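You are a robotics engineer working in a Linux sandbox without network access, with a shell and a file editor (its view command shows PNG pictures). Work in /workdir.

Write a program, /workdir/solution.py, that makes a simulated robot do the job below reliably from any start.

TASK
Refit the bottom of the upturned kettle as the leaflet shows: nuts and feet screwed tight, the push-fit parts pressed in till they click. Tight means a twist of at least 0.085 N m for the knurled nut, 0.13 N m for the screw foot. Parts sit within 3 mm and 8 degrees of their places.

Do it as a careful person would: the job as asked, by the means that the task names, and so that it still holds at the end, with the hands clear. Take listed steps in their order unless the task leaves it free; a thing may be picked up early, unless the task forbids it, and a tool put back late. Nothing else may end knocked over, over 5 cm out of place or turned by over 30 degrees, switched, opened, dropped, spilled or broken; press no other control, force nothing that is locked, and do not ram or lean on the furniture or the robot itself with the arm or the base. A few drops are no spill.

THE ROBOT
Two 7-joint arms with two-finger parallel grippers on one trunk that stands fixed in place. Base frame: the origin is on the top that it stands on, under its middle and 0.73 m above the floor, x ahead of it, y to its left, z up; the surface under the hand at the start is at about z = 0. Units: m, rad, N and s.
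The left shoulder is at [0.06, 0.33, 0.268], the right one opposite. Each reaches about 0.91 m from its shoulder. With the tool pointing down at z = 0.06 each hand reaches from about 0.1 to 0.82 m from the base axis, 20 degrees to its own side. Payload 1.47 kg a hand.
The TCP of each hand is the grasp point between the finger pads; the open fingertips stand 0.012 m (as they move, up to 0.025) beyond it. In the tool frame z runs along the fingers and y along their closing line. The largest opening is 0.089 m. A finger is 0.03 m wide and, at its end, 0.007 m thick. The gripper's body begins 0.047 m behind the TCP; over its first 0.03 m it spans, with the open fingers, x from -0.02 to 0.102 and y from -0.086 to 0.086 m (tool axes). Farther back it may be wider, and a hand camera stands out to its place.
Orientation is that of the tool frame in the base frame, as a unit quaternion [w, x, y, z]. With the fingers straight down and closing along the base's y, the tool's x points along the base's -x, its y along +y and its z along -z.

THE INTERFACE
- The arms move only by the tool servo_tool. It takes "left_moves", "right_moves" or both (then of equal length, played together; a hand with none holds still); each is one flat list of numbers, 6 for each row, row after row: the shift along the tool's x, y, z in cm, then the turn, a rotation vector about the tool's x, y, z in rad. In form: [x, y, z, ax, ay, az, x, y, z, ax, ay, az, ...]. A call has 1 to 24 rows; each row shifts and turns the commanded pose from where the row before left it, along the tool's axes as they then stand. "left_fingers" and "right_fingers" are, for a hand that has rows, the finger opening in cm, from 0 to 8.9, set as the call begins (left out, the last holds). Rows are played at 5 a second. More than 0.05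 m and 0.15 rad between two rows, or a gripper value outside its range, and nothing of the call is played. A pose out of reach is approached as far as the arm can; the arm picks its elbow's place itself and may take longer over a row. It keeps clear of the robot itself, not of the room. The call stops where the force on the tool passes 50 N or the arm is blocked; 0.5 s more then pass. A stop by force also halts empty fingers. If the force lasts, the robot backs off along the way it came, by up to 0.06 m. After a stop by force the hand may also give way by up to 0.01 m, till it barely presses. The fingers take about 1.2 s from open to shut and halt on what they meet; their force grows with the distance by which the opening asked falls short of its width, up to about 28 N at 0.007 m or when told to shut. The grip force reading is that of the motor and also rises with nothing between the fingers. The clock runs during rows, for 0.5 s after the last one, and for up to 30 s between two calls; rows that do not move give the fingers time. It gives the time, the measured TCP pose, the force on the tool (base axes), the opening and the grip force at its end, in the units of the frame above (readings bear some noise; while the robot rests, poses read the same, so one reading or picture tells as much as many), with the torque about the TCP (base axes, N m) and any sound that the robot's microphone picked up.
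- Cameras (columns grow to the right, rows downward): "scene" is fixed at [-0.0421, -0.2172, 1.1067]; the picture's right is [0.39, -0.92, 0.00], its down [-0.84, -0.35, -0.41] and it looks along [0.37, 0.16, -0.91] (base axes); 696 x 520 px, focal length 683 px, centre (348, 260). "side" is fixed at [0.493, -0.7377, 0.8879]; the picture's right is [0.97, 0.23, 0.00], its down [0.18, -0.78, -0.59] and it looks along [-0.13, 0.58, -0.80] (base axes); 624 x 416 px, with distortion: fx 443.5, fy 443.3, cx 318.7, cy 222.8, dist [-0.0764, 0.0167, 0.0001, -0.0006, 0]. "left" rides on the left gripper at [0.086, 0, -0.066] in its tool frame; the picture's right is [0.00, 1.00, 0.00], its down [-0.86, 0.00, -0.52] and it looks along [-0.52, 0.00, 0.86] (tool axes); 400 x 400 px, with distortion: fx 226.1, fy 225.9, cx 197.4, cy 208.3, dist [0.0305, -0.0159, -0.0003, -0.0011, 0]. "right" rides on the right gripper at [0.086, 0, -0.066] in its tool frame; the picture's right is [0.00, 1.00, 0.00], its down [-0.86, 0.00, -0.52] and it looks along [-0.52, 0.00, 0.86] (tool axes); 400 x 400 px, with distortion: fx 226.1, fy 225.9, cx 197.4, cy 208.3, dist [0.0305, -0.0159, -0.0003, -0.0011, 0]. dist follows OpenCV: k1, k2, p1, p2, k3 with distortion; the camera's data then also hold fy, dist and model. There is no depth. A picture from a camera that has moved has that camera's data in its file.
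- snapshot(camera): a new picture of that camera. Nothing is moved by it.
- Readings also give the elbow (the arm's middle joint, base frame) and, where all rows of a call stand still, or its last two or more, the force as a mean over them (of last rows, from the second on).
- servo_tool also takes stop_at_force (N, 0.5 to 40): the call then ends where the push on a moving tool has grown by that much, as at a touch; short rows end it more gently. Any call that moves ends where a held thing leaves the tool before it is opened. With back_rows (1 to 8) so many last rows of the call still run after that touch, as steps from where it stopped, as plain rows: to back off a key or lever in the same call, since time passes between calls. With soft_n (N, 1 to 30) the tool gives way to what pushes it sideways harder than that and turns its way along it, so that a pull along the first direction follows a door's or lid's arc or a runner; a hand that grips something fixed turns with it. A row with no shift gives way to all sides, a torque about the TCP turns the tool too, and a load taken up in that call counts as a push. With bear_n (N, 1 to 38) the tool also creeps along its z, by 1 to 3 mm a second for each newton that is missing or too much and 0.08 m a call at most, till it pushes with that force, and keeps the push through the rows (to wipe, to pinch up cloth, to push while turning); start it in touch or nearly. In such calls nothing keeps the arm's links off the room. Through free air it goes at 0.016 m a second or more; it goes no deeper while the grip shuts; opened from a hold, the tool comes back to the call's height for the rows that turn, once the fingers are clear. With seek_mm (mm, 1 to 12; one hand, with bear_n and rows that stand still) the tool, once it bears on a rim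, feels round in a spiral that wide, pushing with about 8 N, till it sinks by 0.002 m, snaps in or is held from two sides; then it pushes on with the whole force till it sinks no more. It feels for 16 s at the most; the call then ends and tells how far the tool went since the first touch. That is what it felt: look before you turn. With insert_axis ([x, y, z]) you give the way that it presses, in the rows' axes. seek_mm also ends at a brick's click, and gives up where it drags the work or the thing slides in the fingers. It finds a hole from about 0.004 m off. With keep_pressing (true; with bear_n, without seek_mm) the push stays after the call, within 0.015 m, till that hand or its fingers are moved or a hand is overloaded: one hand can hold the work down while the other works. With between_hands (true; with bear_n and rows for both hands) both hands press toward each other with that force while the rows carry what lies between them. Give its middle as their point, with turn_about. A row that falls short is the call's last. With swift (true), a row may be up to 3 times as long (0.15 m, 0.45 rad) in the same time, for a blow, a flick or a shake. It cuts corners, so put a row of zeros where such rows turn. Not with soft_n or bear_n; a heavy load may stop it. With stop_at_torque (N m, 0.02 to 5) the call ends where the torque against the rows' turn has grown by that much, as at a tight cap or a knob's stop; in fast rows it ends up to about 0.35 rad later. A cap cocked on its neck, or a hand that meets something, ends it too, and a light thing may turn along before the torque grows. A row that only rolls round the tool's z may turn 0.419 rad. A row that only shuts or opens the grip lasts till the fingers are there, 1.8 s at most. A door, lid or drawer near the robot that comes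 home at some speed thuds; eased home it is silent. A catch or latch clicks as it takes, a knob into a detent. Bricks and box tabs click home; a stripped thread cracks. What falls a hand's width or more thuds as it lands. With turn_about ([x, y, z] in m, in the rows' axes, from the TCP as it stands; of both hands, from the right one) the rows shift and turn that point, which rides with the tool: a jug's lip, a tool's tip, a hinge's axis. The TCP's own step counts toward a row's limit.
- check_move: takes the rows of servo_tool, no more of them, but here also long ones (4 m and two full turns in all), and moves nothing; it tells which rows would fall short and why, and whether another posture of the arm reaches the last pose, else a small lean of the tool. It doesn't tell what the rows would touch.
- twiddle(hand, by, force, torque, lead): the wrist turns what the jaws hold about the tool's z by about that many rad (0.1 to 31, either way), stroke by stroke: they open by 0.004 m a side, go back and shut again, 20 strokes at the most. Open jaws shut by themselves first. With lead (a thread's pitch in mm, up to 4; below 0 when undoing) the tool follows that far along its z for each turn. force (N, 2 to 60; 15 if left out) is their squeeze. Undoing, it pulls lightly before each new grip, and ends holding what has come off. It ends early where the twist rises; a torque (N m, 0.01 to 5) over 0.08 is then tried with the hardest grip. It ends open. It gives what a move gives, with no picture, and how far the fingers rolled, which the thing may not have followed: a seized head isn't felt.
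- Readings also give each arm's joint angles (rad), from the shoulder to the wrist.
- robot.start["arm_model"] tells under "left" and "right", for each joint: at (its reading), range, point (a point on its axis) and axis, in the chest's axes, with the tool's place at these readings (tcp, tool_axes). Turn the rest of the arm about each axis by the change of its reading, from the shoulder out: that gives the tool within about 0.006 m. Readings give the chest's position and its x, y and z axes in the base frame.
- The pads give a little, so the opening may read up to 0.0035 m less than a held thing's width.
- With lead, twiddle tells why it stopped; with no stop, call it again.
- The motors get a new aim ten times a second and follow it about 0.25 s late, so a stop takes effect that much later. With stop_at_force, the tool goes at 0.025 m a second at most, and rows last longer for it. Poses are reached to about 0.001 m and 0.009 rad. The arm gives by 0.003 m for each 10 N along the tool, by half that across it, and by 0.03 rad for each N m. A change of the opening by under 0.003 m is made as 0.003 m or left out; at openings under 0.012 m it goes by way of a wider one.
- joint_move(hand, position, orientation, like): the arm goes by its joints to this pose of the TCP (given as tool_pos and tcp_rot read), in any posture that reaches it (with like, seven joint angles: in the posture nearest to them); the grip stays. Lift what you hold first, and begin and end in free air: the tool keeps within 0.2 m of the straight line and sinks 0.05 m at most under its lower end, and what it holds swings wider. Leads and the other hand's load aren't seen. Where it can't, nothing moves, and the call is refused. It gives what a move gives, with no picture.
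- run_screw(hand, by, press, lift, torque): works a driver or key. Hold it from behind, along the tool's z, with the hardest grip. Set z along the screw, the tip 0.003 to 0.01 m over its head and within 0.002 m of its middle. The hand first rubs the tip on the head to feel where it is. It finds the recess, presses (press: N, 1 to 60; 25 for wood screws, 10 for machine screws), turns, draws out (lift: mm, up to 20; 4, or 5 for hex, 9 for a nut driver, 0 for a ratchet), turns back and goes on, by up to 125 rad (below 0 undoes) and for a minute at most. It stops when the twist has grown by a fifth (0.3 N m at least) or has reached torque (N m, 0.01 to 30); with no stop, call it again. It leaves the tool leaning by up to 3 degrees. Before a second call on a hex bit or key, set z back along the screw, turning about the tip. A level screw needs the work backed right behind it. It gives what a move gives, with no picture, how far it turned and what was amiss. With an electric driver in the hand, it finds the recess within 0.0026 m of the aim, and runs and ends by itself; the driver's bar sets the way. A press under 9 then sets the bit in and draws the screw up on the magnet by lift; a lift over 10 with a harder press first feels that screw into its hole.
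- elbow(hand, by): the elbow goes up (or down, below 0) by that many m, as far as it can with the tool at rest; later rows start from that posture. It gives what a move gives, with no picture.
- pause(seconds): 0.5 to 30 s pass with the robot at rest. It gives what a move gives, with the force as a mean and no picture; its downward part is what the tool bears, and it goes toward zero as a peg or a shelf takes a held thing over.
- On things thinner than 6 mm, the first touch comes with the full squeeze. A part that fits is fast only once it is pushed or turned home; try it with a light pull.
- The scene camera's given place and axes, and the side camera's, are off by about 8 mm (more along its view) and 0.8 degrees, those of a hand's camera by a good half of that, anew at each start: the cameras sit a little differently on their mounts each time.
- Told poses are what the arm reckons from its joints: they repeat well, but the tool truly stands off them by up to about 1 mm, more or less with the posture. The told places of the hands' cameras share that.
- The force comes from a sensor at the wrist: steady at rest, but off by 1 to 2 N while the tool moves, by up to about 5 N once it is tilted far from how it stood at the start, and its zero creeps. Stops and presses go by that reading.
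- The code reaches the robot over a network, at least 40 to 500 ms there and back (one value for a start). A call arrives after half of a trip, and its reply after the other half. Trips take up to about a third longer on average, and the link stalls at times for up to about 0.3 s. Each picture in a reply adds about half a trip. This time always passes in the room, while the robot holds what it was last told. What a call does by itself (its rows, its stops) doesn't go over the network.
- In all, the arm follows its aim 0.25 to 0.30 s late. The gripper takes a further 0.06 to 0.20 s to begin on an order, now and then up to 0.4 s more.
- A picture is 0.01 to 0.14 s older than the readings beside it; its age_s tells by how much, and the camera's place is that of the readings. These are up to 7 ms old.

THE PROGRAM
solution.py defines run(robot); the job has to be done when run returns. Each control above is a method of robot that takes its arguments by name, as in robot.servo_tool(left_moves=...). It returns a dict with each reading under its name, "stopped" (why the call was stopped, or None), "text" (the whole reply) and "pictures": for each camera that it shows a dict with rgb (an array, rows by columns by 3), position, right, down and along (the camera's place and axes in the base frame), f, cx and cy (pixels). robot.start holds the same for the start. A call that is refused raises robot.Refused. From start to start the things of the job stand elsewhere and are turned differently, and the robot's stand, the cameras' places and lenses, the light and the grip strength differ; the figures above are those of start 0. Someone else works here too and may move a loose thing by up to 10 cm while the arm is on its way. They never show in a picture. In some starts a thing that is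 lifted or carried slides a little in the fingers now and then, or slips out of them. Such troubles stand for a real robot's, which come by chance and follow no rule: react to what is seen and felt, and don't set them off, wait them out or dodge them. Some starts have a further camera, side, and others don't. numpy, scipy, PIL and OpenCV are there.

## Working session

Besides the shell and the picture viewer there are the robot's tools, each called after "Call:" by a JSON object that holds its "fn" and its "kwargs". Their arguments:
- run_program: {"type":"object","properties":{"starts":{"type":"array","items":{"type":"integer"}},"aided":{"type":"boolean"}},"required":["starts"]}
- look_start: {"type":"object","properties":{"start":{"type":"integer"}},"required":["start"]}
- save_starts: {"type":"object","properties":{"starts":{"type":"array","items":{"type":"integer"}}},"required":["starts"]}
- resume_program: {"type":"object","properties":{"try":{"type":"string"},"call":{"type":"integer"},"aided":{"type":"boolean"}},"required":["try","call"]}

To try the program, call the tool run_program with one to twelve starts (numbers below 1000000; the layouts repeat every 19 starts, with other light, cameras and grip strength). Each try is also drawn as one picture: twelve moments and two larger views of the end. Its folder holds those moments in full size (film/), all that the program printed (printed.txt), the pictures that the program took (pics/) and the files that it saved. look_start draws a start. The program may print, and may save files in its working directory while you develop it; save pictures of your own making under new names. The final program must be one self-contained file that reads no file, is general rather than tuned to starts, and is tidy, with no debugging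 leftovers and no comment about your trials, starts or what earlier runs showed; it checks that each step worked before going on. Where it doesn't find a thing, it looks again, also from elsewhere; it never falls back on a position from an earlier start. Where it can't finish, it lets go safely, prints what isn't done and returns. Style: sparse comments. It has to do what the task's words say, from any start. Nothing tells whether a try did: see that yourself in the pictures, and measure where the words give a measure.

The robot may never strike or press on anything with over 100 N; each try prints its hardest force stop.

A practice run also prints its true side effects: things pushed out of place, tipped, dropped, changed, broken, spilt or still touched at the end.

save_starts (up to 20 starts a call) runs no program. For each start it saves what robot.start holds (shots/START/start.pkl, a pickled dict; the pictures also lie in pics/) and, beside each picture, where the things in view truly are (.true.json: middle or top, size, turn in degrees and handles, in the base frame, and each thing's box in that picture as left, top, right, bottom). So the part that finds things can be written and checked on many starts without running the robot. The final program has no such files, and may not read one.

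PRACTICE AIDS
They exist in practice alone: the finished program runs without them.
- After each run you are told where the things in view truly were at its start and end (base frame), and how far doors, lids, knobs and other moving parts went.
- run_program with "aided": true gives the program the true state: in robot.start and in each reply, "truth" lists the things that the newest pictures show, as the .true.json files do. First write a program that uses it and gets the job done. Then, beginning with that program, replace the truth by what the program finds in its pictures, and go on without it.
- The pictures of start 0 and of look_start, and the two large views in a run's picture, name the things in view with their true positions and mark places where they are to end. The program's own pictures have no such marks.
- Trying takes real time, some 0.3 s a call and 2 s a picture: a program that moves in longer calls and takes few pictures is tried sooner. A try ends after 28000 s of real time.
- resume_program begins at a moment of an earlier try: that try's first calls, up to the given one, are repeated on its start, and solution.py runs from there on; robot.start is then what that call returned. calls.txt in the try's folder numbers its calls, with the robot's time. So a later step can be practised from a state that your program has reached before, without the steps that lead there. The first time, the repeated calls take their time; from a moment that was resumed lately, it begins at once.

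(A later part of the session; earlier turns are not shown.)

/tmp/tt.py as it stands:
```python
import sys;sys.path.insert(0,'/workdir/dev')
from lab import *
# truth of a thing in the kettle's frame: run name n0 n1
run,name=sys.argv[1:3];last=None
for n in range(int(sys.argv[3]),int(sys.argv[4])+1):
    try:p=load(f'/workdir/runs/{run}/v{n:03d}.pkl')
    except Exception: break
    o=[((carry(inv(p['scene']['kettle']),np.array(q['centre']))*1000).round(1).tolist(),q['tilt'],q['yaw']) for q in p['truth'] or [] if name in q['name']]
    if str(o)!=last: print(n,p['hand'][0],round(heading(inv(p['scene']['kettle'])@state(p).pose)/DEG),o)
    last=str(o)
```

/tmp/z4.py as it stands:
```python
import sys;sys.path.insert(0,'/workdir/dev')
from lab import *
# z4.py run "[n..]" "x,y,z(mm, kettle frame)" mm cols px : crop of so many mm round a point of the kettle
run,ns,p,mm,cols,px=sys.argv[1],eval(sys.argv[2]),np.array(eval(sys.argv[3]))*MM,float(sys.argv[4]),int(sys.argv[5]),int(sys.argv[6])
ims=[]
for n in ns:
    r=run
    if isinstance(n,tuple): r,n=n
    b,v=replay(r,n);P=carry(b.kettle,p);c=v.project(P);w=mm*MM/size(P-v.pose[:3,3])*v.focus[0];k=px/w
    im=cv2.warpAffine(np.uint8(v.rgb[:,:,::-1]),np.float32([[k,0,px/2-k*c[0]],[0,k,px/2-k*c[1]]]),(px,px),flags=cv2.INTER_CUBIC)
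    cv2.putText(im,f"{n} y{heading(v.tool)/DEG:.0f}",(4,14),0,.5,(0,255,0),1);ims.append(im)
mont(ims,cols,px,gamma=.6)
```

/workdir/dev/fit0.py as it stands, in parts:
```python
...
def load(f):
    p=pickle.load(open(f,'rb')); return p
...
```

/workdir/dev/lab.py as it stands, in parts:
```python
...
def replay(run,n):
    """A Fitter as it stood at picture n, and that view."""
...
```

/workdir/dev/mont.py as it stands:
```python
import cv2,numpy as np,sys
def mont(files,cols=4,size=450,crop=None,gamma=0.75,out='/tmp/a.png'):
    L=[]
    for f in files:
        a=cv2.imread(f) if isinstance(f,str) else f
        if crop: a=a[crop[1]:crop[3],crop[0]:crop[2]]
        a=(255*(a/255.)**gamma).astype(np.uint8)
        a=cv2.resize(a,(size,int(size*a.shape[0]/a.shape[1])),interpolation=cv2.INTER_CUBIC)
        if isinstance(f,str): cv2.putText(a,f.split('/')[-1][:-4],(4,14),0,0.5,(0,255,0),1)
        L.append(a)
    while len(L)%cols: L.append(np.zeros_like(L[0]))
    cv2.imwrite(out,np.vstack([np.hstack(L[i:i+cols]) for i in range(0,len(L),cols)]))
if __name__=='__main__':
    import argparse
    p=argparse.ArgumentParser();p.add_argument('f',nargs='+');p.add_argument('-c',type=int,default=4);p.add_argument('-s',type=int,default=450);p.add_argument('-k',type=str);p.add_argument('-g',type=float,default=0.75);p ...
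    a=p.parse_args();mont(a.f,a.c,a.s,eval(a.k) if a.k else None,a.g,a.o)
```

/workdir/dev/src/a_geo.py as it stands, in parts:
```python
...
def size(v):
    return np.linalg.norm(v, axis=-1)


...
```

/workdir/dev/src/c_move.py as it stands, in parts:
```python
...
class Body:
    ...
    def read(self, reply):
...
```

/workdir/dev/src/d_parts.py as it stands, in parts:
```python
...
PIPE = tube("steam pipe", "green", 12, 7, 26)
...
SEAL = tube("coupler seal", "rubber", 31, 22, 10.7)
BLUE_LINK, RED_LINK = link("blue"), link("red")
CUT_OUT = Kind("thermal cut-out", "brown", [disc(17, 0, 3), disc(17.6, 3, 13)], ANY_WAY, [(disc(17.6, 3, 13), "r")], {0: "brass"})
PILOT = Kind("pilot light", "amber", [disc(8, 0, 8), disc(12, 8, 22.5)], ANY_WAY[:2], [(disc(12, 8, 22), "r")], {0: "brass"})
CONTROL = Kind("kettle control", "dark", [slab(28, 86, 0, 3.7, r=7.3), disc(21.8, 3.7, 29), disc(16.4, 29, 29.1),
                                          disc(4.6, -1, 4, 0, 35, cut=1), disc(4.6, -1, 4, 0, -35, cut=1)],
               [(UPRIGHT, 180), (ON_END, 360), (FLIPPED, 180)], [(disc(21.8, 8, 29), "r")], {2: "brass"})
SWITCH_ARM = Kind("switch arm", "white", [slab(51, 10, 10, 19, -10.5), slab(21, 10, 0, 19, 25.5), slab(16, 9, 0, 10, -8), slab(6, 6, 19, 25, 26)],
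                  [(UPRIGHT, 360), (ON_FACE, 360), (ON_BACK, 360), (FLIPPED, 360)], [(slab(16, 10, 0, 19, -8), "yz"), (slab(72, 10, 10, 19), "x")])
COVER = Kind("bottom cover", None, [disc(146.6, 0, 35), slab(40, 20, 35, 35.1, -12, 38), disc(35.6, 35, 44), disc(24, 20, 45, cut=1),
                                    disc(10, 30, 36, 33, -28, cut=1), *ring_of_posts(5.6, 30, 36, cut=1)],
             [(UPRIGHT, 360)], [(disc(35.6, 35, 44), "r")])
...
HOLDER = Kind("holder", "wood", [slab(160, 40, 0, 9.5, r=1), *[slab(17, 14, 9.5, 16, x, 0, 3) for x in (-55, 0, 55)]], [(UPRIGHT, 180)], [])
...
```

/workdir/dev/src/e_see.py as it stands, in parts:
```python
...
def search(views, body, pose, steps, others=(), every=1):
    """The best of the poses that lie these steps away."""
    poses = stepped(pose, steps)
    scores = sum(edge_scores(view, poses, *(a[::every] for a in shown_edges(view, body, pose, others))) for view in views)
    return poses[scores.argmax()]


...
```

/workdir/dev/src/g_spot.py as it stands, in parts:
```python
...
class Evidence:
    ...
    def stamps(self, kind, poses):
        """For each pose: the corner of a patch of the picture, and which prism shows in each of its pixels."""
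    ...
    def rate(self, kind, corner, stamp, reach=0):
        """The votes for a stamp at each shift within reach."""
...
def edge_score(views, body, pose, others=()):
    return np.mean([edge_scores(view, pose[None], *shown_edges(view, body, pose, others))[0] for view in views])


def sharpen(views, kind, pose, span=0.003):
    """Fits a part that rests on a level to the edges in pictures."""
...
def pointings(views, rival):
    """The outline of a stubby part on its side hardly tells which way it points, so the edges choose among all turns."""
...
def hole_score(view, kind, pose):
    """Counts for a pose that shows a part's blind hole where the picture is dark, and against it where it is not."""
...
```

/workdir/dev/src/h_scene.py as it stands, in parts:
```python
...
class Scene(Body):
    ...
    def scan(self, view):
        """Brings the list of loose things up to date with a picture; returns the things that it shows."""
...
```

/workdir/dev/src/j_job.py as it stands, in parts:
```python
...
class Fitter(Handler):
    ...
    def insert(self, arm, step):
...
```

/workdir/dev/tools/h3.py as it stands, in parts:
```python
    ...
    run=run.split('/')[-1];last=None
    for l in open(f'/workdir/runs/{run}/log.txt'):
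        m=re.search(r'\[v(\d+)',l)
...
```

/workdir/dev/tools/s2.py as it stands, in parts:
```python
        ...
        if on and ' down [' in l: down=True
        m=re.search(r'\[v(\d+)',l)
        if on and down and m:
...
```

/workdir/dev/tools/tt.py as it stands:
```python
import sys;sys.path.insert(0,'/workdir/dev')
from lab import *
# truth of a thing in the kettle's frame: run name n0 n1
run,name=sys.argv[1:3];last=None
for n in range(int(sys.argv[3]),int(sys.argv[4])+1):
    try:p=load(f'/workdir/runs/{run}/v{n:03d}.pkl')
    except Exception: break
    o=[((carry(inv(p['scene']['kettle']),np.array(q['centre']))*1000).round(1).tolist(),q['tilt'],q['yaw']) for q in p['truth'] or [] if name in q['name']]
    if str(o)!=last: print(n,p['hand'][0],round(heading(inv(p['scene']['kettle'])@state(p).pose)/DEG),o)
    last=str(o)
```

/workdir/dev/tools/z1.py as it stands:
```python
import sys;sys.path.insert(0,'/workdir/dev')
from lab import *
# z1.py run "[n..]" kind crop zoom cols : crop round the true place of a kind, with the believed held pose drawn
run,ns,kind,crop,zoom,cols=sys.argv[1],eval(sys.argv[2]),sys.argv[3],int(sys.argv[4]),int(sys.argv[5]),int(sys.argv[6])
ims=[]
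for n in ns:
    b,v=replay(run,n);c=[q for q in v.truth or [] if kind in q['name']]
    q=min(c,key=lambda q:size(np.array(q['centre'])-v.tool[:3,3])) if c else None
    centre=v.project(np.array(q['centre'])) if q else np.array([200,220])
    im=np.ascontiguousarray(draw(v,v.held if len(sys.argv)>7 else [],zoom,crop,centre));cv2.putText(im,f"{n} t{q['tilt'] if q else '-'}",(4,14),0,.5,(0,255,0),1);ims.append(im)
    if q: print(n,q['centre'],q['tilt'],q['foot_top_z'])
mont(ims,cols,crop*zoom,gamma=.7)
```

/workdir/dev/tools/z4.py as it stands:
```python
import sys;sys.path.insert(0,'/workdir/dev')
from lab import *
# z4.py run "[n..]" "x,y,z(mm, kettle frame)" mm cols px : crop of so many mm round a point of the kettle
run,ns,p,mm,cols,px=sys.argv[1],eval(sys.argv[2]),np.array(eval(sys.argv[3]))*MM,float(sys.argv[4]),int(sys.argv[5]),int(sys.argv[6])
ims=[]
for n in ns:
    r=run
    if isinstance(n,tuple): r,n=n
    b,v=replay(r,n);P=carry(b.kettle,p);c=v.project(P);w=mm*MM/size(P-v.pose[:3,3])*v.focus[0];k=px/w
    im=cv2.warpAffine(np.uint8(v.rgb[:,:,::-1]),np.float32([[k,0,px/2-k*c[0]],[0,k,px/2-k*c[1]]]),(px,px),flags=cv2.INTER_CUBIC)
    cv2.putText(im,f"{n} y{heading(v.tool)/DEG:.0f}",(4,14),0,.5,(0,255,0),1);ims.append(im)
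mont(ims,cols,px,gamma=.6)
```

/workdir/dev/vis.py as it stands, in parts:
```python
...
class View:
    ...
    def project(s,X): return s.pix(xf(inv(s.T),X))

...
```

```bash
cd /workdir && for r in runs/03[3-9]_* runs/04[01]_*; do [ -f $r/log.txt ] && grep -H "slipped out\|HEARD" $r/log.txt | sed 's/runs.//; s/.log.txt:/ /; s/  */ /g' | cut -c1-110; done; ls -d runs/03[3-9]_* runs/04[01]_* | wc -l; ls runs/03[3-9]_*/log.txt runs/04[01]_*/log.txt | wc -l
```

```text
033_start1 337.3 185 TROUBLE the blue link slipped out
034_start8 625.6 411 TROUBLE the pilot light slipped out
035_start2 1252.8 888 TROUBLE the switch arm slipped out
035_start4 634.3 441 HEARD thud
035_start4 634.3 441 TROUBLE the pilot light slipped out
035_start9 1372.8 948 HEARD thud
035_start9 1372.8 948 TROUBLE the bottom cover slipped out
039_start69 1201.1 782 TROUBLE the coupler seal slipped out
039_start69 1206.4 783 HEARD thud, thud, thud, thud
039_start73 835.8 559 HEARD thud
040_start76 1222.1 851 TROUBLE the coupler seal slipped out
040_start78 294.5 173 TROUBLE the blue link slipped out
040_start79 630.1 367 HEARD thud, thud
040_start79 630.1 367 TROUBLE the red link slipped out
040_start80 2445.4 1383 TROUBLE the screw foot slipped out
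040_start83 1741.1 1064 HEARD thud
040_start83 1741.1 1064 TROUBLE the bottom cover slipped out
040_start84 641.5 389 TROUBLE the pilot light slipped out
040_start84 2214.8 1356 HEARD thud
040_start84 2214.8 1356 TROUBLE the switch paddle slipped out
040_start84 2249.6 1377 HEARD thud
040_start84 2249.6 1377 TROUBLE the switch paddle slipped out
040_start89 369.9 238 TROUBLE the red link slipped out
040_start89 420.0 264 TROUBLE the red link slipped out
040_start89 1446.2 1001 HEARD thud
040_start89 1446.2 1001 TROUBLE the bottom cover slipped out
041_start104 256.8 135 tip trouble the switch paddle slipped out
041_start104 1772.0 1168 HEARD thud
041_start104 1772.0 1168 TROUBLE the bottom cover slipped out
041_start107 441.6 221 tip trouble the vent cap slipped out
041_start107 2437.9 1395 HEARD thud, thud
041_start107 2446.3 1399 TROUBLE the screw foot slipped out
041_start109 181.3 95 HEARD thud
041_start109 3225.6 1950 TROUBLE the kettle control slipped out
041_start109 3278.7 1983 HEARD thud
041_start110 1529.2 915 TROUBLE the knurled nut slipped out
62
50
```

```bash
cd /workdir && for x in "035_start9 1372.8" "040_start83 1741.1" "040_start89 1446.2" "041_start104 1772.0"; do set -- $x; echo $1; awk -v t=$2 '$1>t-14 && $1<=t' runs/$1/calls_dev.txt | sed 's/  */ /g' | cut -c1-135; done; echo; for r in runs/040_*; do echo -n "$(basename $r) "; grep "in hand" $r/log.txt | cut -c14-90 | tr '\n' ' '; echo; done
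```

```text
035_start9
 1361.4 939 joint r p [ 491. -339.5 111. ] w 48.0 g 0.1 F [-0.2 -0.4 0.2] M [ 0.05 -0.03 0.02] {} | None | None
 1362.6 940 pause r p [ 491. -339.2 111.3] w 48.0 g 0.0 F [-0.2 -0.4 0.2] M [ 0.07 -0.03 0.01] {'seconds': 0.5} | None | None
 1364.9 942 servo r p [ 491.2 -341.1 86.1] w 48.0 g 0.1 F [-0.4 -0.1 0.1] M [ 0.02 -0.07 0.01] {'right_moves': 2} | None | None
 1366.6 943 servo r p [ 491.2 -340.2 61.4] w 48.0 g 0.1 F [-0.5 -0.2 0.3] M [ 0.03 -0.08 0.02] {'stop_at_force': 5, 'right_moves': 5} |
 1368.1 944 servo r p [ 491.2 -340.3 61.5] w 34.7 g 27.6 F [-0.3 -0.1 1.1] M [ 0.07 0.08 -0.02] {'right_moves': 1, 'right_fingers': 0.0
 1369.2 945 pause r p [ 491.2 -340.3 61.5] w 34.7 g 27.6 F [-0.6 -0.1 0.8] M [-0.07 0. -0.02] {'seconds': 0.5} | None | None
 1370.8 947 servo r p [ 490. -340.2 111. ] w 34.7 g 28.6 F [-0.6 -0.1 -1.5] M [ 0.01 -0.08 0.01] {'right_moves': 3} | None | None
 1372.8 948 joint r p [ 511.1 -287.6 166.4] w 0.0 g 22.4 F [1. 0. 0.2] M [ 0.02 0.13 -0.01] {} | stopped (right hand): the held thing l
040_start83
 1728.9 1055 servo r p [ 473.5 -343.4 86.4] w 48.0 g 0.0 F [-0.2 1.1 0.4] M [-0.19 -0.05 0. ] {'right_moves': 2} | None | None
 1730.9 1056 servo r p [ 473.5 -343.4 60.6] w 48.0 g 0.0 F [-0.1 1.3 0.4] M [-0.21 -0.04 -0.01] {'stop_at_force': 5, 'right_moves': 6} 
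 1732.1 1057 servo r p [ 473.8 -342.4 61.9] w 48.0 g 0.1 F [0. 1.2 0.4] M [-0.19 -0.03 0. ] {'right_moves': 2} | None | None
 1733.3 1058 servo r p [ 472.5 -343.7 61.8] w 48.0 g 0.1 F [0. 1.3 0.6] M [-0.2 -0.01 -0.01] {'right_moves': 2} | None | None
 1734.5 1059 servo r p [ 473.7 -342.5 60.5] w 48.0 g 0.1 F [-0.1 1.1 0.5] M [-0.18 -0.03 -0.01] {'right_moves': 2} | None | None
 1736.2 1060 servo r p [ 473.5 -342.5 60.3] w 34.8 g 28.1 F [-0.3 1.4 1.2] M [-0.3 -0.04 -0.02] {'right_moves': 1, 'right_fingers': 0.0
 1737.4 1061 pause r p [ 473.5 -342.6 60.3] w 34.8 g 27.9 F [-0.4 1.2 1.4] M [-0.16 0.06 0.02] {'seconds': 0.5} | None | None
 1739.2 1063 servo r p [ 473.1 -343.6 111.5] w 34.8 g 28.0 F [ 0. 1.4 -0.4] M [-0.22 -0.02 -0.02] {'right_moves': 3} | None | None
 1741.1 1064 joint r p [ 440.7 -369.2 259.2] w 0.0 g 16.4 F [-6.1 0.7 -7.7] M [-0.1 -0.47 0.02] {} | stopped (right hand): the held thi
040_start89
 1434.3 992 servo r p [ 538.7 -401.1 86.4] w 48.1 g 0.1 F [-0.2 0.1 -0.9] M [-0.03 -0.07 0. ] {'right_moves': 2} | None | None
 1436.2 993 servo r p [ 538.3 -401.5 60.8] w 48.1 g 0.1 F [-0.2 0.6 -0.7] M [-0.1 -0.08 0. ] {'stop_at_force': 5, 'right_moves': 6} | N
 1437.2 994 servo r p [ 538.1 -401.7 60.9] w 48.1 g 0.2 F [-0.2 0.2 -0.7] M [-0.04 -0.08 0. ] {'right_moves': 2} | None | None
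 1438.2 995 servo r p [ 539.2 -401.8 60.8] w 48.1 g 0.0 F [-0.1 0.1 -0.7] M [-0.03 -0.06 0. ] {'right_moves': 2} | None | None
 1439.3 996 servo r p [ 538.4 -401.1 61.9] w 48.1 g 0.0 F [-0.3 0.1 -0.8] M [-0.02 -0.08 0. ] {'right_moves': 2} | None | None
 1441.3 997 servo r p [ 538.5 -401.1 62. ] w 35.9 g 27.6 F [-0.4 0. -0.7] M [ 0.04 -0.06 0.01] {'right_moves': 1, 'right_fingers': 0.0}
 1442.4 998 pause r p [ 538.5 -401.1 62. ] w 35.9 g 27.4 F [-0.5 0. 0.3] M [ 0.07 -0.02 0. ] {'seconds': 0.5} | None | None
 1443.8 1000 servo r p [ 538. -400.9 111.1] w 35.9 g 27.5 F [-0.2 0.1 -2.1] M [-0.02 -0.08 -0.01] {'right_moves': 3} | None | None
 1446.2 1001 joint r p [ 504. -237. 289.2] w 6.1 g 1.1 F [-0.1 0.1 -0.7] M [-0.02 -0.07 0. ] {} | stopped (right hand): the held thing 
041_start104
 1758.5 1158 joint r p [ 395.2 -127.7 287.6] w 48.0 g 0.0 F [ 0.4 1.3 -1.4] M [-0.18 0.06 -0.01] {} | None | None
 1761.1 1159 joint r p [ 491.1 -342. 111.2] w 48.0 g 0.0 F [ 0.3 1.1 -1.3] M [-0.16 0.05 0. ] {} | None | None
 1762.2 1160 pause r p [ 491.3 -341.6 111.6] w 48.0 g 0.0 F [ 0.4 1.2 -1.5] M [-0.18 0.06 0. ] {'seconds': 0.5} | None | None
 1764.3 1162 servo r p [ 491.2 -342.1 85.8] w 48.0 g 0.1 F [ 0.2 1.2 -1.3] M [-0.17 0.05 0. ] {'right_moves': 2} | None | None
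 1766.0 1163 servo r p [ 490.9 -341.9 61.2] w 48.0 g 0.0 F [ 0.3 0.8 -1.5] M [-0.13 0.05 0. ] {'stop_at_force': 5, 'right_moves': 5} | 
 1767.3 1164 servo r p [ 490.7 -342. 61.7] w 34.7 g 27.8 F [ 0.2 1.1 -1.5] M [-0.16 0.04 0. ] {'right_moves': 1, 'right_fingers': 0.0} 
 1768.5 1165 pause r p [ 490.6 -341.9 61.3] w 34.7 g 28.1 F [ 0.3 1.1 -1.4] M [-0.16 0.04 -0.02] {'seconds': 0.5} | None | None
 1770.0 1167 servo r p [ 491.5 -342.2 111.4] w 34.7 g 27.6 F [ 0.3 1. -2.2] M [-0.15 0.04 -0.01] {'right_moves': 3} | None | None
 1772.0 1168 joint r p [ 466.8 -297.4 238.6] w 0.0 g 17.1 F [0.5 1.2 1.2] M [-0.18 0.05 0. ] {} | stopped (right hand): the held thing 

040_start76 in hand [ 0.63 -0.03 -0.  ] [ 0.   0.2 -0.1] 0.76 
040_start78 in hand [-0.06  0.55 -0.  ] [-0.  -0.5  0.6] 0.48 
040_start79 in hand [-0.22  0.31 -0.  ] [-0.  -0.7  0.4] 0.7 
040_start80 in hand [ 0.08 -0.29 -0.  ] [ 0.  -0.2 -0.1] 0.59 
040_start81 in hand [-0.11 -0.05  0.  ] [-0.   0.6 -0.2] 0.55 
040_start83 in hand [ 0.09  0.05 -0.  ] [ 0.  -0.6  0.1] 0.69 
040_start84 in hand [3.15 0.46 0.  ] [ 0.   1.6 -1.8] 0.5 in hand [-0.53  0.31  0.  ] [-0.  -0.7 -0. ] 0.67 
040_start85 in hand [ 0.17  0.24 -0.  ] [-0.  -0.9  0.1] 0.73 
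040_start87 in hand [ 0.22 -0.12  0.  ] [-0.  -0.1 -0.1] 0.65 
040_start89 
040_start92 in hand [-0.63  0.21  0.  ] [ 0.  -4.2  0.4] 0.53 in hand [-0.25  0.27 -0.  ] [-0.   0.5 -0.1] 0.79 
040_start93 in hand [0.77 0.03 0.  ] [ 0.  -0.2  0.3] 0.75 
```

```bash
cd /workdir && grep -n "TROUBLE\|STEP\|HEARD" runs/041_start109/log.txt | cut -c1-100 | head -14; awk '/STEP thermal/{f=1} /STEP blue/{f=0} f' runs/041_start109/log.txt | grep -v "scan\|SURVEY" | sed 's/\[v\([0-9]*\) \(.\).*/v\1\2/; s/  */ /g; s/\.0\b/./g; s/thermal cut-out/co/g' | cut -c1-170 | tail -32
```

```text
78:  181.3   95 HEARD thud
1001: 2383.2 1332 STEP ceramic spacer
1045: 2502.4 1414 STEP ceramic spacer
1063: 2553.6 1445 STEP thermal cut-out
1079: 2588.3 1475 STEP blue link
1110: 2669.5 1541 STEP red link
1150: 2775.1 1621 STEP steam pipe
1181: 2852.2 1688 STEP pilot light
1232: 2995.2 1795 STEP kettle control
1251: 3033.8 1827 TROUBLE the kettle control stays too high
1255: 3050.0 1838 STEP kettle control
1273: 3084.9 1868 TROUBLE the kettle control stays too high
1277: 3102.5 1881 STEP kettle control
1299: 3194.6 1924 TROUBLE the kettle control stays too high
 2553.6 1445 STEP co
 2559.9 1450 v340r
 2559.9 1450 decide 1 False [(1.09, 'co', [0., 0., 1.]), (0.92, 'co', [0., 1., 0.]), (0.71, 'co', [0., 1., 0.])]
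 2559.9 1450 plan co right cost 2.08 1.68 lean 0 final [ 501.3 -364.2 6.5] [0. 0. 1.]
 2570.3 1456 pick width 19.1 of 17.6 off [ 0.16 -0.27 0.16]
 2571.3 1458 v341r
 2576.6 1463 v342r
 2576.6 1463 kettle [404.21 -69.35] -89.16 0.68
 2579.2 1466 v343r
 2579.2 1466 kettle [404.18 -69.11] -89.15 0.59
 2581.5 1468 over [ 0.08 -0.03 6.7 ]
 2582.8 1469 down [ 0.58 -0.03 -0.3 ] limit 1.4
 2583.6 1470 laid [ 0.58 0.07 -0.4 ] 0
 2588.3 1475 v344r
 2588.3 1475 kettle [404.03 -69.21] -89.21 0.68
```

```bash
cd /workdir && python3 /tmp/tt.py 041_start109 "thermal" 339 346; awk '$1>2566 && $1<2589' runs/041_start109/calls_dev.txt | sed 's/  */ /g' | cut -c1-140; python3 /tmp/z4.py 041_start109 "[343,344,349,350]" 0,0,10 70 4 300
```

```text
339 r 15 [([295.5, 92.2, -145.7], 93, 33.0)]
340 r -31 [([296.7, 93.4, -145.7], 93, 33.0)]
342 r 15 [([-0.7, -0.2, 68.3], 93, 79.0)]
343 r 15 [([-0.3, -0.2, 23.3], 93, 80.0)]
344 r 14 [([-0.1, -0.2, 8.3], 93, 82.0)]
345 r 24 [([-0.2, -0.0, 8.3], 93, 82.0)]
 2566.9 1453 servo r p [ 501.2 -365.6 29.9] w 30.0 g 0.1 F [ 0.3 1.1 -0.7] M [-0.19 0.06 0.01] {'stop_at_force': 5, 'right_moves': 6} | None
 2567.9 1454 servo r p [ 501.3 -363.5 30. ] w 30.0 g 0.0 F [ 0.4 1. -0.3] M [-0.18 0.08 0.01] {'right_moves': 2} | None | None
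 2568.9 1455 servo r p [ 501.5 -364.6 29.9] w 30.0 g 0.2 F [ 0.6 0.9 -0.7] M [-0.17 0.09 0.01] {'right_moves': 2} | None | None
 2570.3 1456 servo r p [ 501.5 -364.5 29.8] w 19.1 g 28.1 F [ 0.7 0.8 -0.6] M [-0.15 0.11 0. ] {'right_moves': 1, 'right_fingers': 0.0} | No
 2571.3 1457 pause r p [ 501.5 -364.5 29.8] w 19.1 g 28.3 F [ 0.7 0.9 -0.6] M [-0.17 0.13 0.01] {'seconds': 0.5} | None | None
 2572.6 1459 servo r p [ 501. -363.8 80.7] w 19.1 g 28.3 F [ 0.6 0.8 -0.6] M [-0.16 0.11 0.01] {'right_moves': 3} | None | None
 2574.4 1460 joint r p [403.9 -68.3 343.9] w 19.1 g 27.8 F [ 0.7 1.2 -1. ] M [-0.2 0.12 0.02] {} | None | None
 2575.5 1461 joint r p [403.7 -69.2 244.4] w 19.1 g 28.3 F [ 0.5 0.8 -1. ] M [-0.12 0.07 0.02] {} | None | None
 2576.6 1462 pause r p [403.8 -69.2 244.6] w 19.1 g 27.9 F [ 0.5 0.7 -0.7] M [-0.11 0.09 0.02] {'seconds': 0.5} | None | None
 2578.1 1464 servo r p [404.7 -69.4 199.5] w 19.1 g 27.7 F [ 0.8 0.8 -0.5] M [-0.16 0.12 0.01] {'right_moves': 3} | None | None
 2579.2 1465 pause r p [404.7 -69.4 199.4] w 19.1 g 27.8 F [ 0.4 0.6 -0.9] M [-0.13 0.07 0.01] {'seconds': 0.5} | None | None
 2580.4 1467 servo r p [404.3 -69.4 191.1] w 19.1 g 27.1 F [ 0.6 0.6 -0.5] M [-0.13 0.1 0.02] {'right_moves': 2} | None | None
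 2581.5 1468 pause r p [404.3 -69.3 191.2] w 19.1 g 27.3 F [ 0.5 0.7 -0.5] M [-0.13 0.07 0.01] {'seconds': 0.5} | None | None
 2582.8 1469 servo r p [404.8 -69.3 184.2] w 19.1 g 28.2 F [ 0.7 -0.1 3. ] M [-0.19 0.05 0.01] {'stop_at_force': 4, 'right_moves': 4} | None
 2583.6 1470 servo r p [404.8 -69.2 184.1] w 19.1 g 27.8 F [-0.7 -1.4 6.7] M [-0.18 0.1 0.01] {'right_moves': 1} | None | None
 2584.4 1471 servo r p [404.9 -69.2 184.2] w 19.1 g 27.8 F [-0.4 0.4 1.9] M [-0.18 0.08 0.01] {'right_moves': 1} | None | None
 2585.9 1472 servo r p [404.2 -69.1 182.4] w 23.8 g 0.2 F [ 0.1 0.6 -0.6] M [-0.12 0.06 0. ] {'right_moves': 1, 'right_fingers': 2.36} | Non
 2587.3 1473 servo r p [404.6 -70. 245.2] w 23.8 g 0.1 F [ 0.5 0.8 -0.9] M [-0.16 0.09 0. ] {'right_moves': 4} | None | None
 2588.3 1474 pause r p [404.7 -70. 244.8] w 23.8 g 0.1 F [ 0.6 0.8 -0.7] M [-0.15 0.1 0.01] {'seconds': 0.5} | None | None
```

View /tmp/a.png

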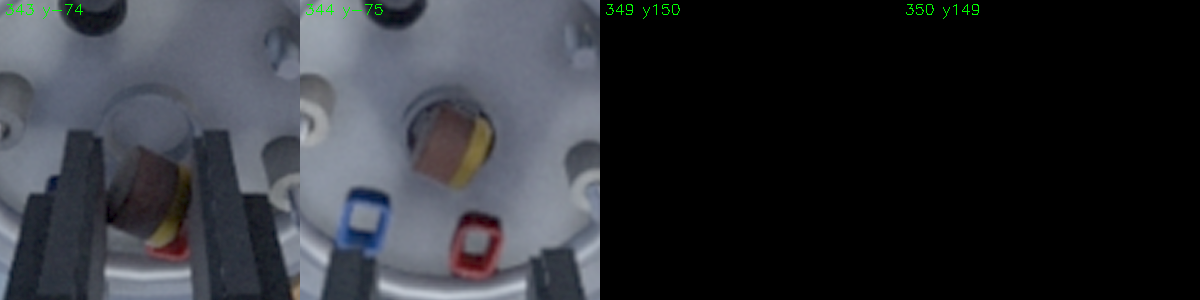

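```bash
cd /workdir && cat /tmp/dd.py; cat /tmp/dc.py; cat dev/lab.py; cat /tmp/tt.py; python3 /tmp/z1.py 041_start109 "[340,341]" "thermal cut-out" 60 5 2
```

```text
import sys;sys.path.insert(0,'/workdir/dev')
from lab import *
run,kind=sys.argv[1],sys.argv[3];ims=[]
for n in eval(sys.argv[2]):
    b,v=replay(run,n)
    f=[t for t in b.scan(v) if family(t) is ALIKE.get(KN[kind],KN[kind]) and t.evidence]
    t=min(f,key=lambda t:size(t.middle-v.tool[:3,3]));c=v.project(t.middle)
    r=[r for r in t.rivals if r.kind is KN[kind] and abs(r.pose[2,2])<.5][0]
    body,pose=centred(r.kind),r.pose@at(*r.kind.middle)
    fits=[sharpen([v],r.kind,nudged(pose,FLAT[2]*y)@at(*-r.kind.middle)) for y in ROUND]
    sc=[edge_score([v],r.kind.body,T) for T in fits];print(n,np.round(sc,2),[round(heading(T,2)/DEG) for T in fits])
    u=[r for r in t.rivals if r.kind is KN[kind] and r.pose[2,2]>.5][0];U=sharpen([v],u.kind,u.pose);print('up',edge_score([v],u.kind.body,U))
    P=sharpen([v],r.kind,pointings([v],r)[0])
    for T in (P,fits[np.argmax(sc)],U): ims.append(draw(v,[(T,r.kind.body)],6,50,c))
mont(ims,6,250,gamma=.7)
import sys;sys.path.insert(0,'/workdir/dev')
import os;os.environ['V']='1'
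from lab import *
run,kind=sys.argv[1],sys.argv[3]
for n in eval(sys.argv[2]):
    b,v=replay(run,n);os.environ['V']=''
    f=[t for t in b.scan(v) if family(t) is ALIKE.get(KN[kind],KN[kind]) and t.evidence]
    os.environ['V']='1'
    if f:
        t=min(f,key=lambda t:size(t.middle-v.tool[:3,3]));t0=time.time();print(n,end=' ');decide(t);print('   ',t.doubtful,round(time.time()-t0,1),tdesc(t),t.pose[:3,2].round(1))
import os;os.environ.setdefault('OMP_NUM_THREADS','1');os.environ.setdefault('OPENBLAS_NUM_THREADS','1')
import glob,pickle,time,sys,json
for _f in sorted(glob.glob('/workdir/dev/src/*.py')): exec(compile(open(_f).read(),_f,'exec'))
sys.path.insert(0,'/workdir/dev')
from mont import mont
def load(f): return pickle.load(open(f,'rb'))
CAL0=dict(zip(('left','right'),load('/workdir/dev/cal0.pkl')))
class Snap: pass
def state(p):
    st=p['state'];h=min(('left','right'),key=lambda h:size(np.array(st[h+'_tool_pos'])-p['position']));a=Snap();w,x,y,z=st[h+'_tcp_rot']
    a.name=h;a.pose=at(*st[h+'_tool_pos']);a.pose[:3,:3]=Rotation.from_quat([x,y,z,w]).as_matrix();a.opening=min(st[h+'_gripper_width'],.0889);return a
def view0(f,cal=CAL0):
    p=load(f);a=state(p);v=View(p,cal[a.name],hand_solids(a));v.arm=a;return v
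def draw(v,items,zoom=3,crop=None,centre=None):
    im=cv2.resize(np.uint8(v.rgb[:,:,::-1]),None,fx=zoom,fy=zoom,interpolation=cv2.INTER_CUBIC);allp=[]
    for k,(pose,body) in enumerate(items):
        uv=v.project(carry(pose,shown_edges(v,body,pose,[o for j,o in enumerate(items) if j!=k])[0]));allp.append(uv)
        for u in uv: cv2.circle(im,tuple(int(a*16) for a in (u+.5)*zoom-.5),13,[(0,255,0),(0,255,255),(255,0,255)][k%3],-1,cv2.LINE_AA,4)
    if crop:
        if centre is None: centre=(allp[0].min(0)+allp[0].max(0))/2 if len(allp[0]) else (200,200)
        c=np.clip(centre,crop/2,400-crop/2).astype(int)-crop//2; im=im[c[1]*zoom:(c[1]+crop)*zoom,c[0]*zoom:(c[0]+crop)*zoom]
    return im
KET=at(0.40485,-0.12038,0.1547,-np.pi/2)
def show(T): return f'{(T[:3,3]*1000).round(2)} yaw {heading(T)/DEG:.2f}'
STARTS=list(range(19))+[19,22,27,1008,5003]
def sviews(i):
    s=load(f'/workdir/shots/{i}/start.pkl');out=[]
    for h in('left','right'):
        p=dict(s['pictures'][h]);p['state']=s;a=state(p);v=View(p,screens=hand_solids(a));v.arm=a;out.append(v)
    return out
def rview(run,n,lens=None):
    p=load(f'/workdir/runs/{run}/v{n:03d}.pkl');h=p['hand'];st=p['state']
    class R: pass
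    r=R();r.start=dict(st);r.start['arm_model']=ARM_MODEL(run)
    b=Scene(r);arm=b.arms[h=='right'];arm.lens=p['lens'] if lens is None else lens[h]
    v=b.view(arm,p);v.truth=p['truth'];v.body=b;return v
def ARM_MODEL(run):
    return load('/workdir/shots/0/start.pkl')['arm_model']
RUNS=[f'032_start{i}' for i in (3,4,5,7,8,10,12,14,15,16,17,18)]
def scene_of(run): return load(f'/workdir/runs/{run}/scene.pkl')
def nviews(run): return len(glob.glob(f'/workdir/runs/{run}/v*.pkl'))
def sv(run,n,sc=None):
    sc=sc or scene_of(run);v=rview(run,n,sc['lens']);b=v.body
    b.kettle,b.leaflet,b.walls,b.room=sc['kettle'],sc['leaflet'],sc['walls'],sc['room'];return v
def note(*a): print(*a) if os.environ.get('V') else None
def called(*a): pass
def keep(*a): pass
KN={k.name:k for k in KINDS+[COVER]}
np.set_printoptions(precision=3,suppress=True,linewidth=170)
def replay(run,n):
    """A Fitter as it stood at picture n, and that view."""
    p=load(f'/workdir/runs/{run}/v{n:03d}.pkl');sc=p['scene']
    class R: pass
    r=R();r.start=dict(p['state']);r.start['arm_model']=ARM_MODEL(run)
    f=f'/workdir/runs/{run}/model.pkl'
    if os.path.exists(f): r.start['arm_model']=load(f)
    b=Fitter(r);b.kettle,b.leaflet,b.walls,b.room,b.bare=sc['kettle'],sc['leaflet'],sc['walls'],sc['room'],sc['bare']
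    b.fitted=STEPS[:sc['fitted']];b.loose=[Thing(KN[k],T,t) for k,T,t in sc['loose']]
    for a,q in zip(b.arms,sc['parking']): a.lens=sc['lens'][a.name];a.parking=q
    arm=b.arms[p['hand']=='right']
    if sc['held']: t=Thing(KN[sc['held'][0]],sc['held'][1],1);t.width=sc['held'][2];arm.hold(t)
    v=b.view(arm,p);v.truth=p['truth'];return b,v
def tdesc(t): return f"{t.kind.name} {(t.middle*1000).round()} z{t.pose[2,:3].round(0)} {t.trust:.2f}"
import sys;sys.path.insert(0,'/workdir/dev')
from lab import *
# truth of a thing in the kettle's frame: run name n0 n1
run,name=sys.argv[1:3];last=None
for n in range(int(sys.argv[3]),int(sys.argv[4])+1):
    try:p=load(f'/workdir/runs/{run}/v{n:03d}.pkl')
    except Exception: break
    o=[((carry(inv(p['scene']['kettle']),np.array(q['centre']))*1000).round(1).tolist(),q['tilt'],q['yaw']) for q in p['truth'] or [] if name in q['name']]
    if str(o)!=last: print(n,p['hand'][0],round(heading(inv(p['scene']['kettle'])@state(p).pose)/DEG),o)
    last=str(o)
340 [0.502, -0.364, 0.009] 93 [-0.004, 0.022]
341 [0.502, -0.364, 0.009] 93 [-0.004, 0.022]
```

View /tmp/a.png

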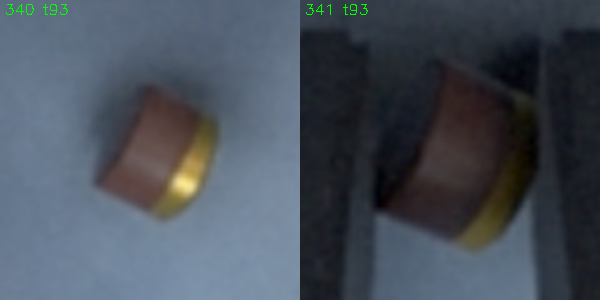

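```bash
cd /workdir && cat dev/src/e_see.py | sed -n 1,175p; python3 - <<'E'
import glob,re,collections,numpy as np
W=collections.defaultdict(list)
for f in glob.glob('runs/03[59]_*/log.txt')+glob.glob('runs/04[01]_*/log.txt'):
    last=None
    for l in open(f):
        m=re.search(r' plan (.*?) (left|right) ',l)
        if m: last=(m[1],'final' in l)
        m=re.search(r'pick width ([\d.]+) of ([\d.]+)',l)
        if m and last and last[1]: W[last[0],m[2]].append(float(m[1])-float(m[2]))
for k,v in sorted(W.items()): v=np.sort(v); print(k,len(v),v[[0,1,len(v)//2,-2,-1]].round(1) if len(v)>4 else v.round(1))
E
```

```text
# ---------------------------------------------------------------- matching shapes to pictures

def hand_solids(arm):
    gap, tip = arm.opening / 2 / MM, fingertip(arm.opening) / MM
    prisms = []
    for s in (-1, 1):
        prisms += [slab(31, 7.5, tip - 14, tip, 0, s * (gap + 3.8)), slab(32, 15, tip - 42, tip - 11, 0, s * (gap + 7.6)),
                   slab(36, 34, -50, tip - 32, 0, s * (gap + 19)), slab(40, 50, -75, -25, 0, s * (gap + 25))]
    return [(arm.pose, shape(*prisms, slab(76, 100, -60, -47)))]


class View:
    """A picture with its camera; lens corrects the told place of the camera."""

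    def __init__(self, picture, lens=np.eye(4), screens=()):
        self.told = at(*picture["position"])
        self.told[:3, :3] = Rotation.from_matrix(np.array([picture["right"], picture["down"], picture["along"]]).T).as_matrix()
        self.pose = self.told @ lens
        self.focus = np.array([picture["f"], picture.get("fy", picture["f"])])
        self.centre = np.array([picture["cx"], picture["cy"]])
        self.dist = np.array(picture.get("dist", np.zeros(5)), float)
        self.screens = list(screens)
        self.rgb = picture["rgb"].astype(np.float32)
        self.limits = np.array(self.rgb.shape[1::-1])
        self.soft = cv2.GaussianBlur(np.sqrt(self.rgb + 12) * 20, (0, 0), 0.7)
        self.slopes = np.dstack([cv2.Sobel(self.soft, cv2.CV_32F, 1 - k, k, scale=1 / 8) for k in (0, 1)])

    def pixels(self, local):
        z = np.maximum(local[..., 2], 1e-3)
        x, y = local[..., 0] / z, local[..., 1] / z
        k1, k2, p1, p2, k3 = self.dist
        r = np.minimum(x * x + y * y, 2.0)
        g = 1 + r * (k1 + r * (k2 + r * k3))
        return np.stack([x * g + 2 * p1 * x * y + p2 * (r + 2 * x * x), y * g + p1 * (r + 2 * y * y) + 2 * p2 * x * y], -1) * self.focus + self.centre

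    def project(self, points):
        return self.pixels(carry(inv(self.pose), points))

    def holds(self, pixels, border=4):
        return ((pixels > border) & (pixels < self.limits - 1 - border)).all(-1)

    def rays(self, pixels):
        K = np.array([[self.focus[0], 0, self.centre[0]], [0, self.focus[1], self.centre[1]], [0, 0, 1]])
        flat = cv2.undistortPoints(np.array(pixels, float).reshape(-1, 1, 2), K, self.dist)[:, 0]
        rays = np.c_[flat, np.ones(len(flat))] @ self.pose[:3, :3].T
        return rays / size(rays)[:, None]

    def on_level(self, pixels, z):
        rays = self.rays(pixels)
        return self.pose[:3, 3] + rays * (z - self.pose[2, 3]) / np.minimum(rays[:, 2:], -0.05)

    def shadow(self, solids, margin=0):
        """The pixels that solids cover."""
        mask = np.zeros(self.rgb.shape[:2], np.uint8)
        for pose, body in solids:
            back = inv(self.pose) @ pose
            for prism in body[body[:, 7] == 0]:
                rim = outline(prism, min(max(prism[2:4]) / 4, 0.02))[0]
                heights = np.linspace(*prism[5:7], 2 + int((prism[6] - prism[5]) / 0.02))
                local = carry(back, np.vstack([np.c_[rim, np.full(len(rim), z)] for z in heights]))
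                local = local[local[:, 2] > 0.3 * size(local)]
                if len(local) > 2:
                    cv2.fillConvexPoly(mask, cv2.convexHull(np.int32(16 * self.pixels(local))), 1, shift=4)
        return cv2.dilate(mask, np.ones((2 * margin + 1,) * 2, np.uint8)) > 0

    def sees(self, points, solids=()):
        eye = self.pose[:3, 3]
        seen = self.holds(self.project(points))
        for pose, body in [*self.screens, *solids]:
            back = inv(pose)
            seen[seen] = ~blocked(body, carry(back, points[seen]), carry(back, eye))
        return seen


def blocked(body, points, eye):
    """Whether a shape stands between points and the eye."""
    way = eye - points
    way /= size(way)[:, None]
    low, high = bounds(body)
    with np.errstate(divide="ignore", invalid="ignore"):
        a, b = (low - points) / way, (high - points) / way
    t, end = np.maximum(np.minimum(a, b).max(1), 0.7 * MM), np.maximum(a, b).min(1)
    hit = np.zeros(len(points), bool)
    for _ in range(40):
        live = np.flatnonzero((t < end) & ~hit)
        if not len(live):
            break
        d = depth(body, points[live] + way[live] * t[live, None])
        hit[live] = d < -0.05 * MM
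        t[live] += np.maximum(d, 0.7 * MM)
    return hit


def sample(image, pixels, how=cv2.INTER_LINEAR):
    flat = pixels.reshape(-1, 2).astype(np.float32)
    count = len(flat)
    grid = np.resize(flat, (count // 1000 + 1, min(count + 1, 1000), 2)) if count else np.zeros((1, 1, 2), np.float32)
    out = cv2.remap(image, grid, None, how, borderMode=cv2.BORDER_REPLICATE)
    return out.reshape((-1,) + image.shape[2:])[:count].reshape(pixels.shape[:-1] + image.shape[2:])


def outline(prism, spacing):
    x, y, hx, hy, r = prism[:5]
    points, normals = [], []
    for i, corner in enumerate(np.array([(1, 1), (-1, 1), (-1, -1), (1, -1)]) * (hx - r, hy - r)):
        count = max(int(round(r * np.pi / 2 / spacing)), 3 if hx == hy == r else 0)
        angle = (i + (np.arange(count) + 0.5) / max(count, 1)) * np.pi / 2
        out = np.c_[np.cos(angle), np.sin(angle)]
        side = np.round([np.cos((i + 1) * np.pi / 2), np.sin((i + 1) * np.pi / 2)])
        run = corner * (2 * np.abs(side) - 2)
        count = int(np.ceil(size(run) / spacing))
        points += [corner + out * r, corner + side * r + run * ((np.arange(count) + 0.5) / max(count, 1))[:, None]]
        normals += [out, np.tile(side, (count, 1))]
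    return np.vstack(points) + (x, y), np.vstack(normals)


def edges(body, eye, spacing):
    """Points and directions of the rims and flanks of a shape that show from the eye."""
    points, along = [], []
    for prism in body:
        x, y, hx, hy, r, z0, z1, cut = prism
        step = spacing * (1 + min(hx, hy) / 0.04)
        rim, out = outline(prism, step)
        for z in {z0, z1, *([h for h in body[body[:, 7] == 0, 5:7].ravel() if z0 < h < z1] if cut else [])}:
            points.append(np.c_[rim, np.full(len(rim), z)])
            along.append(np.c_[-out[:, 1], out[:, 0], np.zeros(len(rim))])
        corners = np.array([(x + a * (hx - r), y + b * (hy - r)) for a in (-1, 1) for b in (-1, 1)]) - eye[:2]
        if cut or size(corners).min() <= r:
            continue
        middle = np.arctan2(y - eye[1], x - eye[0])
        angle, half = wrap(np.arctan2(corners[:, 1], corners[:, 0]) - middle), np.arcsin(r / size(corners))
        heights = np.arange(z0 + step / 2, z1, step)
        for s in (-1, 1):
            j = np.argmax(s * angle + half)
            a = middle + angle[j] + s * half[j]
            flank = eye[:2] + size(corners[j]) * np.cos(half[j]) * np.array([np.cos(a), np.sin(a)])
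            points.append(np.c_[np.tile(flank, (len(heights), 1)), heights])
            along.append(np.tile(UP, (len(heights), 1)))
    points, along = np.vstack(points), np.vstack(along)
    keep = np.abs(depth(body, points)) < 0.06 * MM
    keep[keep] = ~blocked(body, points[keep], eye)
    return points[keep], along[keep]


def shown_edges(view, body, pose, others=()):
    eye = carry(inv(pose), view.pose[:3, 3])
    points, along = edges(body, eye, 2.2 * size(eye) / view.focus[0])
    seen = view.sees(carry(pose, points), others)
    return points[seen], along[seen]


def across(view, pose, points, along):
    """Pixels of edge points and the directions across the edges there."""
    pixels = view.project(carry(pose, points))
    run = view.project(carry(pose, points + along * 1e-4)) - pixels
    return pixels, run[..., ::-1] * (1, -1) / (size(run)[..., None] + 1e-9)


def edge_scores(view, poses, points, along):
    """How well the edges of a shape show in the picture, from 0 to 1, for each pose."""
    if not len(points):
        return np.zeros(len(poses))
    pixels, normals = across(view, poses, points, along)
    slopes = np.stack([sample(view.slopes[..., k:k + 3], pixels) for k in (0, 3)], -1)
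    strong = size((slopes * normals[..., None, :]).sum(-1))
    wrong = size((slopes * normals[..., None, ::-1] * (1, -1)).sum(-1))
    net = np.maximum(strong - wrong, 0) * view.holds(pixels)
    return (net / (net + 8)).mean(-1)


def nearest_edges(view, pixels, normals, reach):
    steps = np.arange(-reach - 1, reach + 1.01, 0.5)
    line = pixels[:, None] + normals[:, None] * steps[:, None]
('blue link', '12.0') 36 [-12.   -0.1   0.    0.1   2.1]
('bottom cover', '35.6') 34 [-0.9 -0.9 -0.8  0.5  0.5]
('ceramic spacer', '12.0') 83 [-12.  -12.   -0.4   0.1   0.2]
('coupler seal', '31.0') 48 [-13.8 -11.4  -9.4  -8.9  -8.6]
('kettle control', '21.8') 43 [-0.3 -0.3  0.2  0.3  0.3]
('knurled nut', '14.0') 75 [-14.   -1.3  -0.4   0.1   0.1]
('pilot light', '12.0') 34 [-0.5 -0.5 -0.1  0.1  0.1]
('red link', '14.0') 35 [-0.1 -0.1  0.   0.4  0.5]
('screw foot', '18.6') 86 [-1.1 -1.1 -0.1  3.   3.4]
('steam pipe', '12.0') 35 [-0.8 -0.8 -0.4  0.1  0.1]
('switch arm', '10.0') 30 [-0.1 -0.1  0.   0.1  0.1]
('switch paddle', '20.0') 29 [-0.1 -0.1  0.   0.1  0.3]
('thermal cut-out', '17.6') 38 [-17.6 -17.6   0.    0.1   1.5]
('vent cap', '16.0') 27 [-0.5 -0.5 -0.4 -0.3 -0.3]
```

```bash
mkdir -p /tmp/bm && cd /workdir && cat > /tmp/b1.py <<'E'
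import sys;sys.path.insert(0,'/workdir/dev')
from lab import *
import re
# benchmark extraction: every close thing in pictures that were followed by a decide
for run in sys.argv[1:]:
    L=open(f'/workdir/runs/{run}/log.txt').read().split('\n');ns=[];n=None
    for l in L:
        m=re.search(r'\[v(\d+) ',l)
        if m: n=int(m[1])
        if ' decide ' in l and n not in ns and re.search('cut-out|foot|paddle|vent|spacer|nut|pilot',l[:70]): ns.append(n)
    out=[]
    for n in ns[:110]:
        b,v=replay(run,n);b.loose=[t for t in b.loose if t.kind is COVER]
        f=[t for t in b.scan(v) if t.evidence and t.kind not in (HOLDER,CONTROL,SWITCH_ARM,SEAL,PIPE)]
        if not f or not v.truth: continue
        t=min(f,key=lambda t:size(v.project(t.middle)-(200,200)))
        q=min(v.truth,key=lambda q:size(np.array(q['centre'])-t.middle))
        if size(np.array(q['centre'])-t.middle)>0.012: continue
        rated=[];e=t.evidence[0]
        for r in t.rivals:
            for pose in pointings([v],r):
                pose=sharpen([v],r.kind,pose)
                rated.append((r.kind.name,pose,edge_score([v],r.kind.body,pose),hole_score(v,r.kind,pose),e.rate(r.kind,*next(e.stamps(r.kind,pose[None])))[0,0]))
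        out.append((run,n,q,rated,np.packbits(e.clear)))
    pickle.dump(out,open(f'/tmp/bm/{run}.pkl','wb'));print(run,len(out),flush=True)
E
cp /tmp/b1.py dev/tools/; (timeout 560 python3 /tmp/b1.py 041_start96 041_start100 041_start101 041_start104 040_start80 &) ; timeout 560 python3 /tmp/b1.py 041_start109 041_start105 041_start107 041_start110 040_start84; sleep 5; ls /tmp/bm
```

```text
041_start109 23
041_start96 23
041_start105 18
041_start107 20
041_start100 26
041_start101 4
041_start110 31
041_start104 17
040_start84 25
040_start84.pkl
041_start100.pkl
041_start101.pkl
041_start104.pkl
041_start105.pkl
041_start107.pkl
041_start109.pkl
041_start110.pkl
041_start96.pkl
```

```bash
cd /workdir && python3 - <<'E'
s=open('/tmp/b1.py').read()
a=s.index("        t=min(f"); b=s.index("    pickle.dump(out")
body=s[a:b].split('\n')[1:]
s=s[:a]+"        for t in f:\n"+'\n'.join('    '+l if l else l for l in body)+s[b:]
s=s.replace(" and re.search('cut-out|foot|paddle|vent|spacer|nut|pilot',l[:70])","").replace("ns[:110]","ns[:200]")
open('/tmp/b1.py','w').write(s)
E
cp /tmp/b1.py dev/tools/; (timeout 570 python3 /tmp/b1.py 041_start96 041_start100 041_start101 041_start104 040_start80 &) ; timeout 570 python3 /tmp/b1.py 041_start109 041_start105 041_start107 041_start110 040_start84; python3 -c "
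import pickle;d=pickle.load(open('/workdir/runs/041_start109/v340.pkl','rb'));print([(q['name'],q.get('centre'),q.get('tilt')) for q in d['truth']])"
```

```text
041_start96 33
041_start109 55
041_start105 48
041_start100 72
041_start107 42
041_start101 8
041_start104 21
041_start110 66
040_start80 42
040_start84 46
[('thermal cut-out', [0.502, -0.364, 0.009], 93), ('kettle control', [0.392, -0.485, 0.015], 0), ('ceramic spacer', [0.439, -0.069, 0.161], 0), ('ceramic spacer', [0.369, -0.069, 0.161], 0), ('steam pipe', [0.4, 0.358, 0.006], 90), ('coupler seal', [0.214, -0.042, 0.006], 0), ('bottom cover', [0.283, -0.444, 0.022], 0), ('knurled nut', [0.322, 0.359, 0.006], 90), ('blue link', [0.228, 0.367, 0.006], 90), ('pilot light', [0.401, 0.056, 0.006], 91), ('switch arm', [0.375, -0.3, 0.005], 90), ('switch paddle', [0.18, -0.119, 0.01], 90), ('screw foot', [0.262, -0.102, 0.007], 0), ('screw foot', [0.529, -0.032, 0.007], 0), ('screw foot', [0.443, -0.426, 0.009], 90), ('vent cap', [0.515, -0.438, 0.008], 91)]
```

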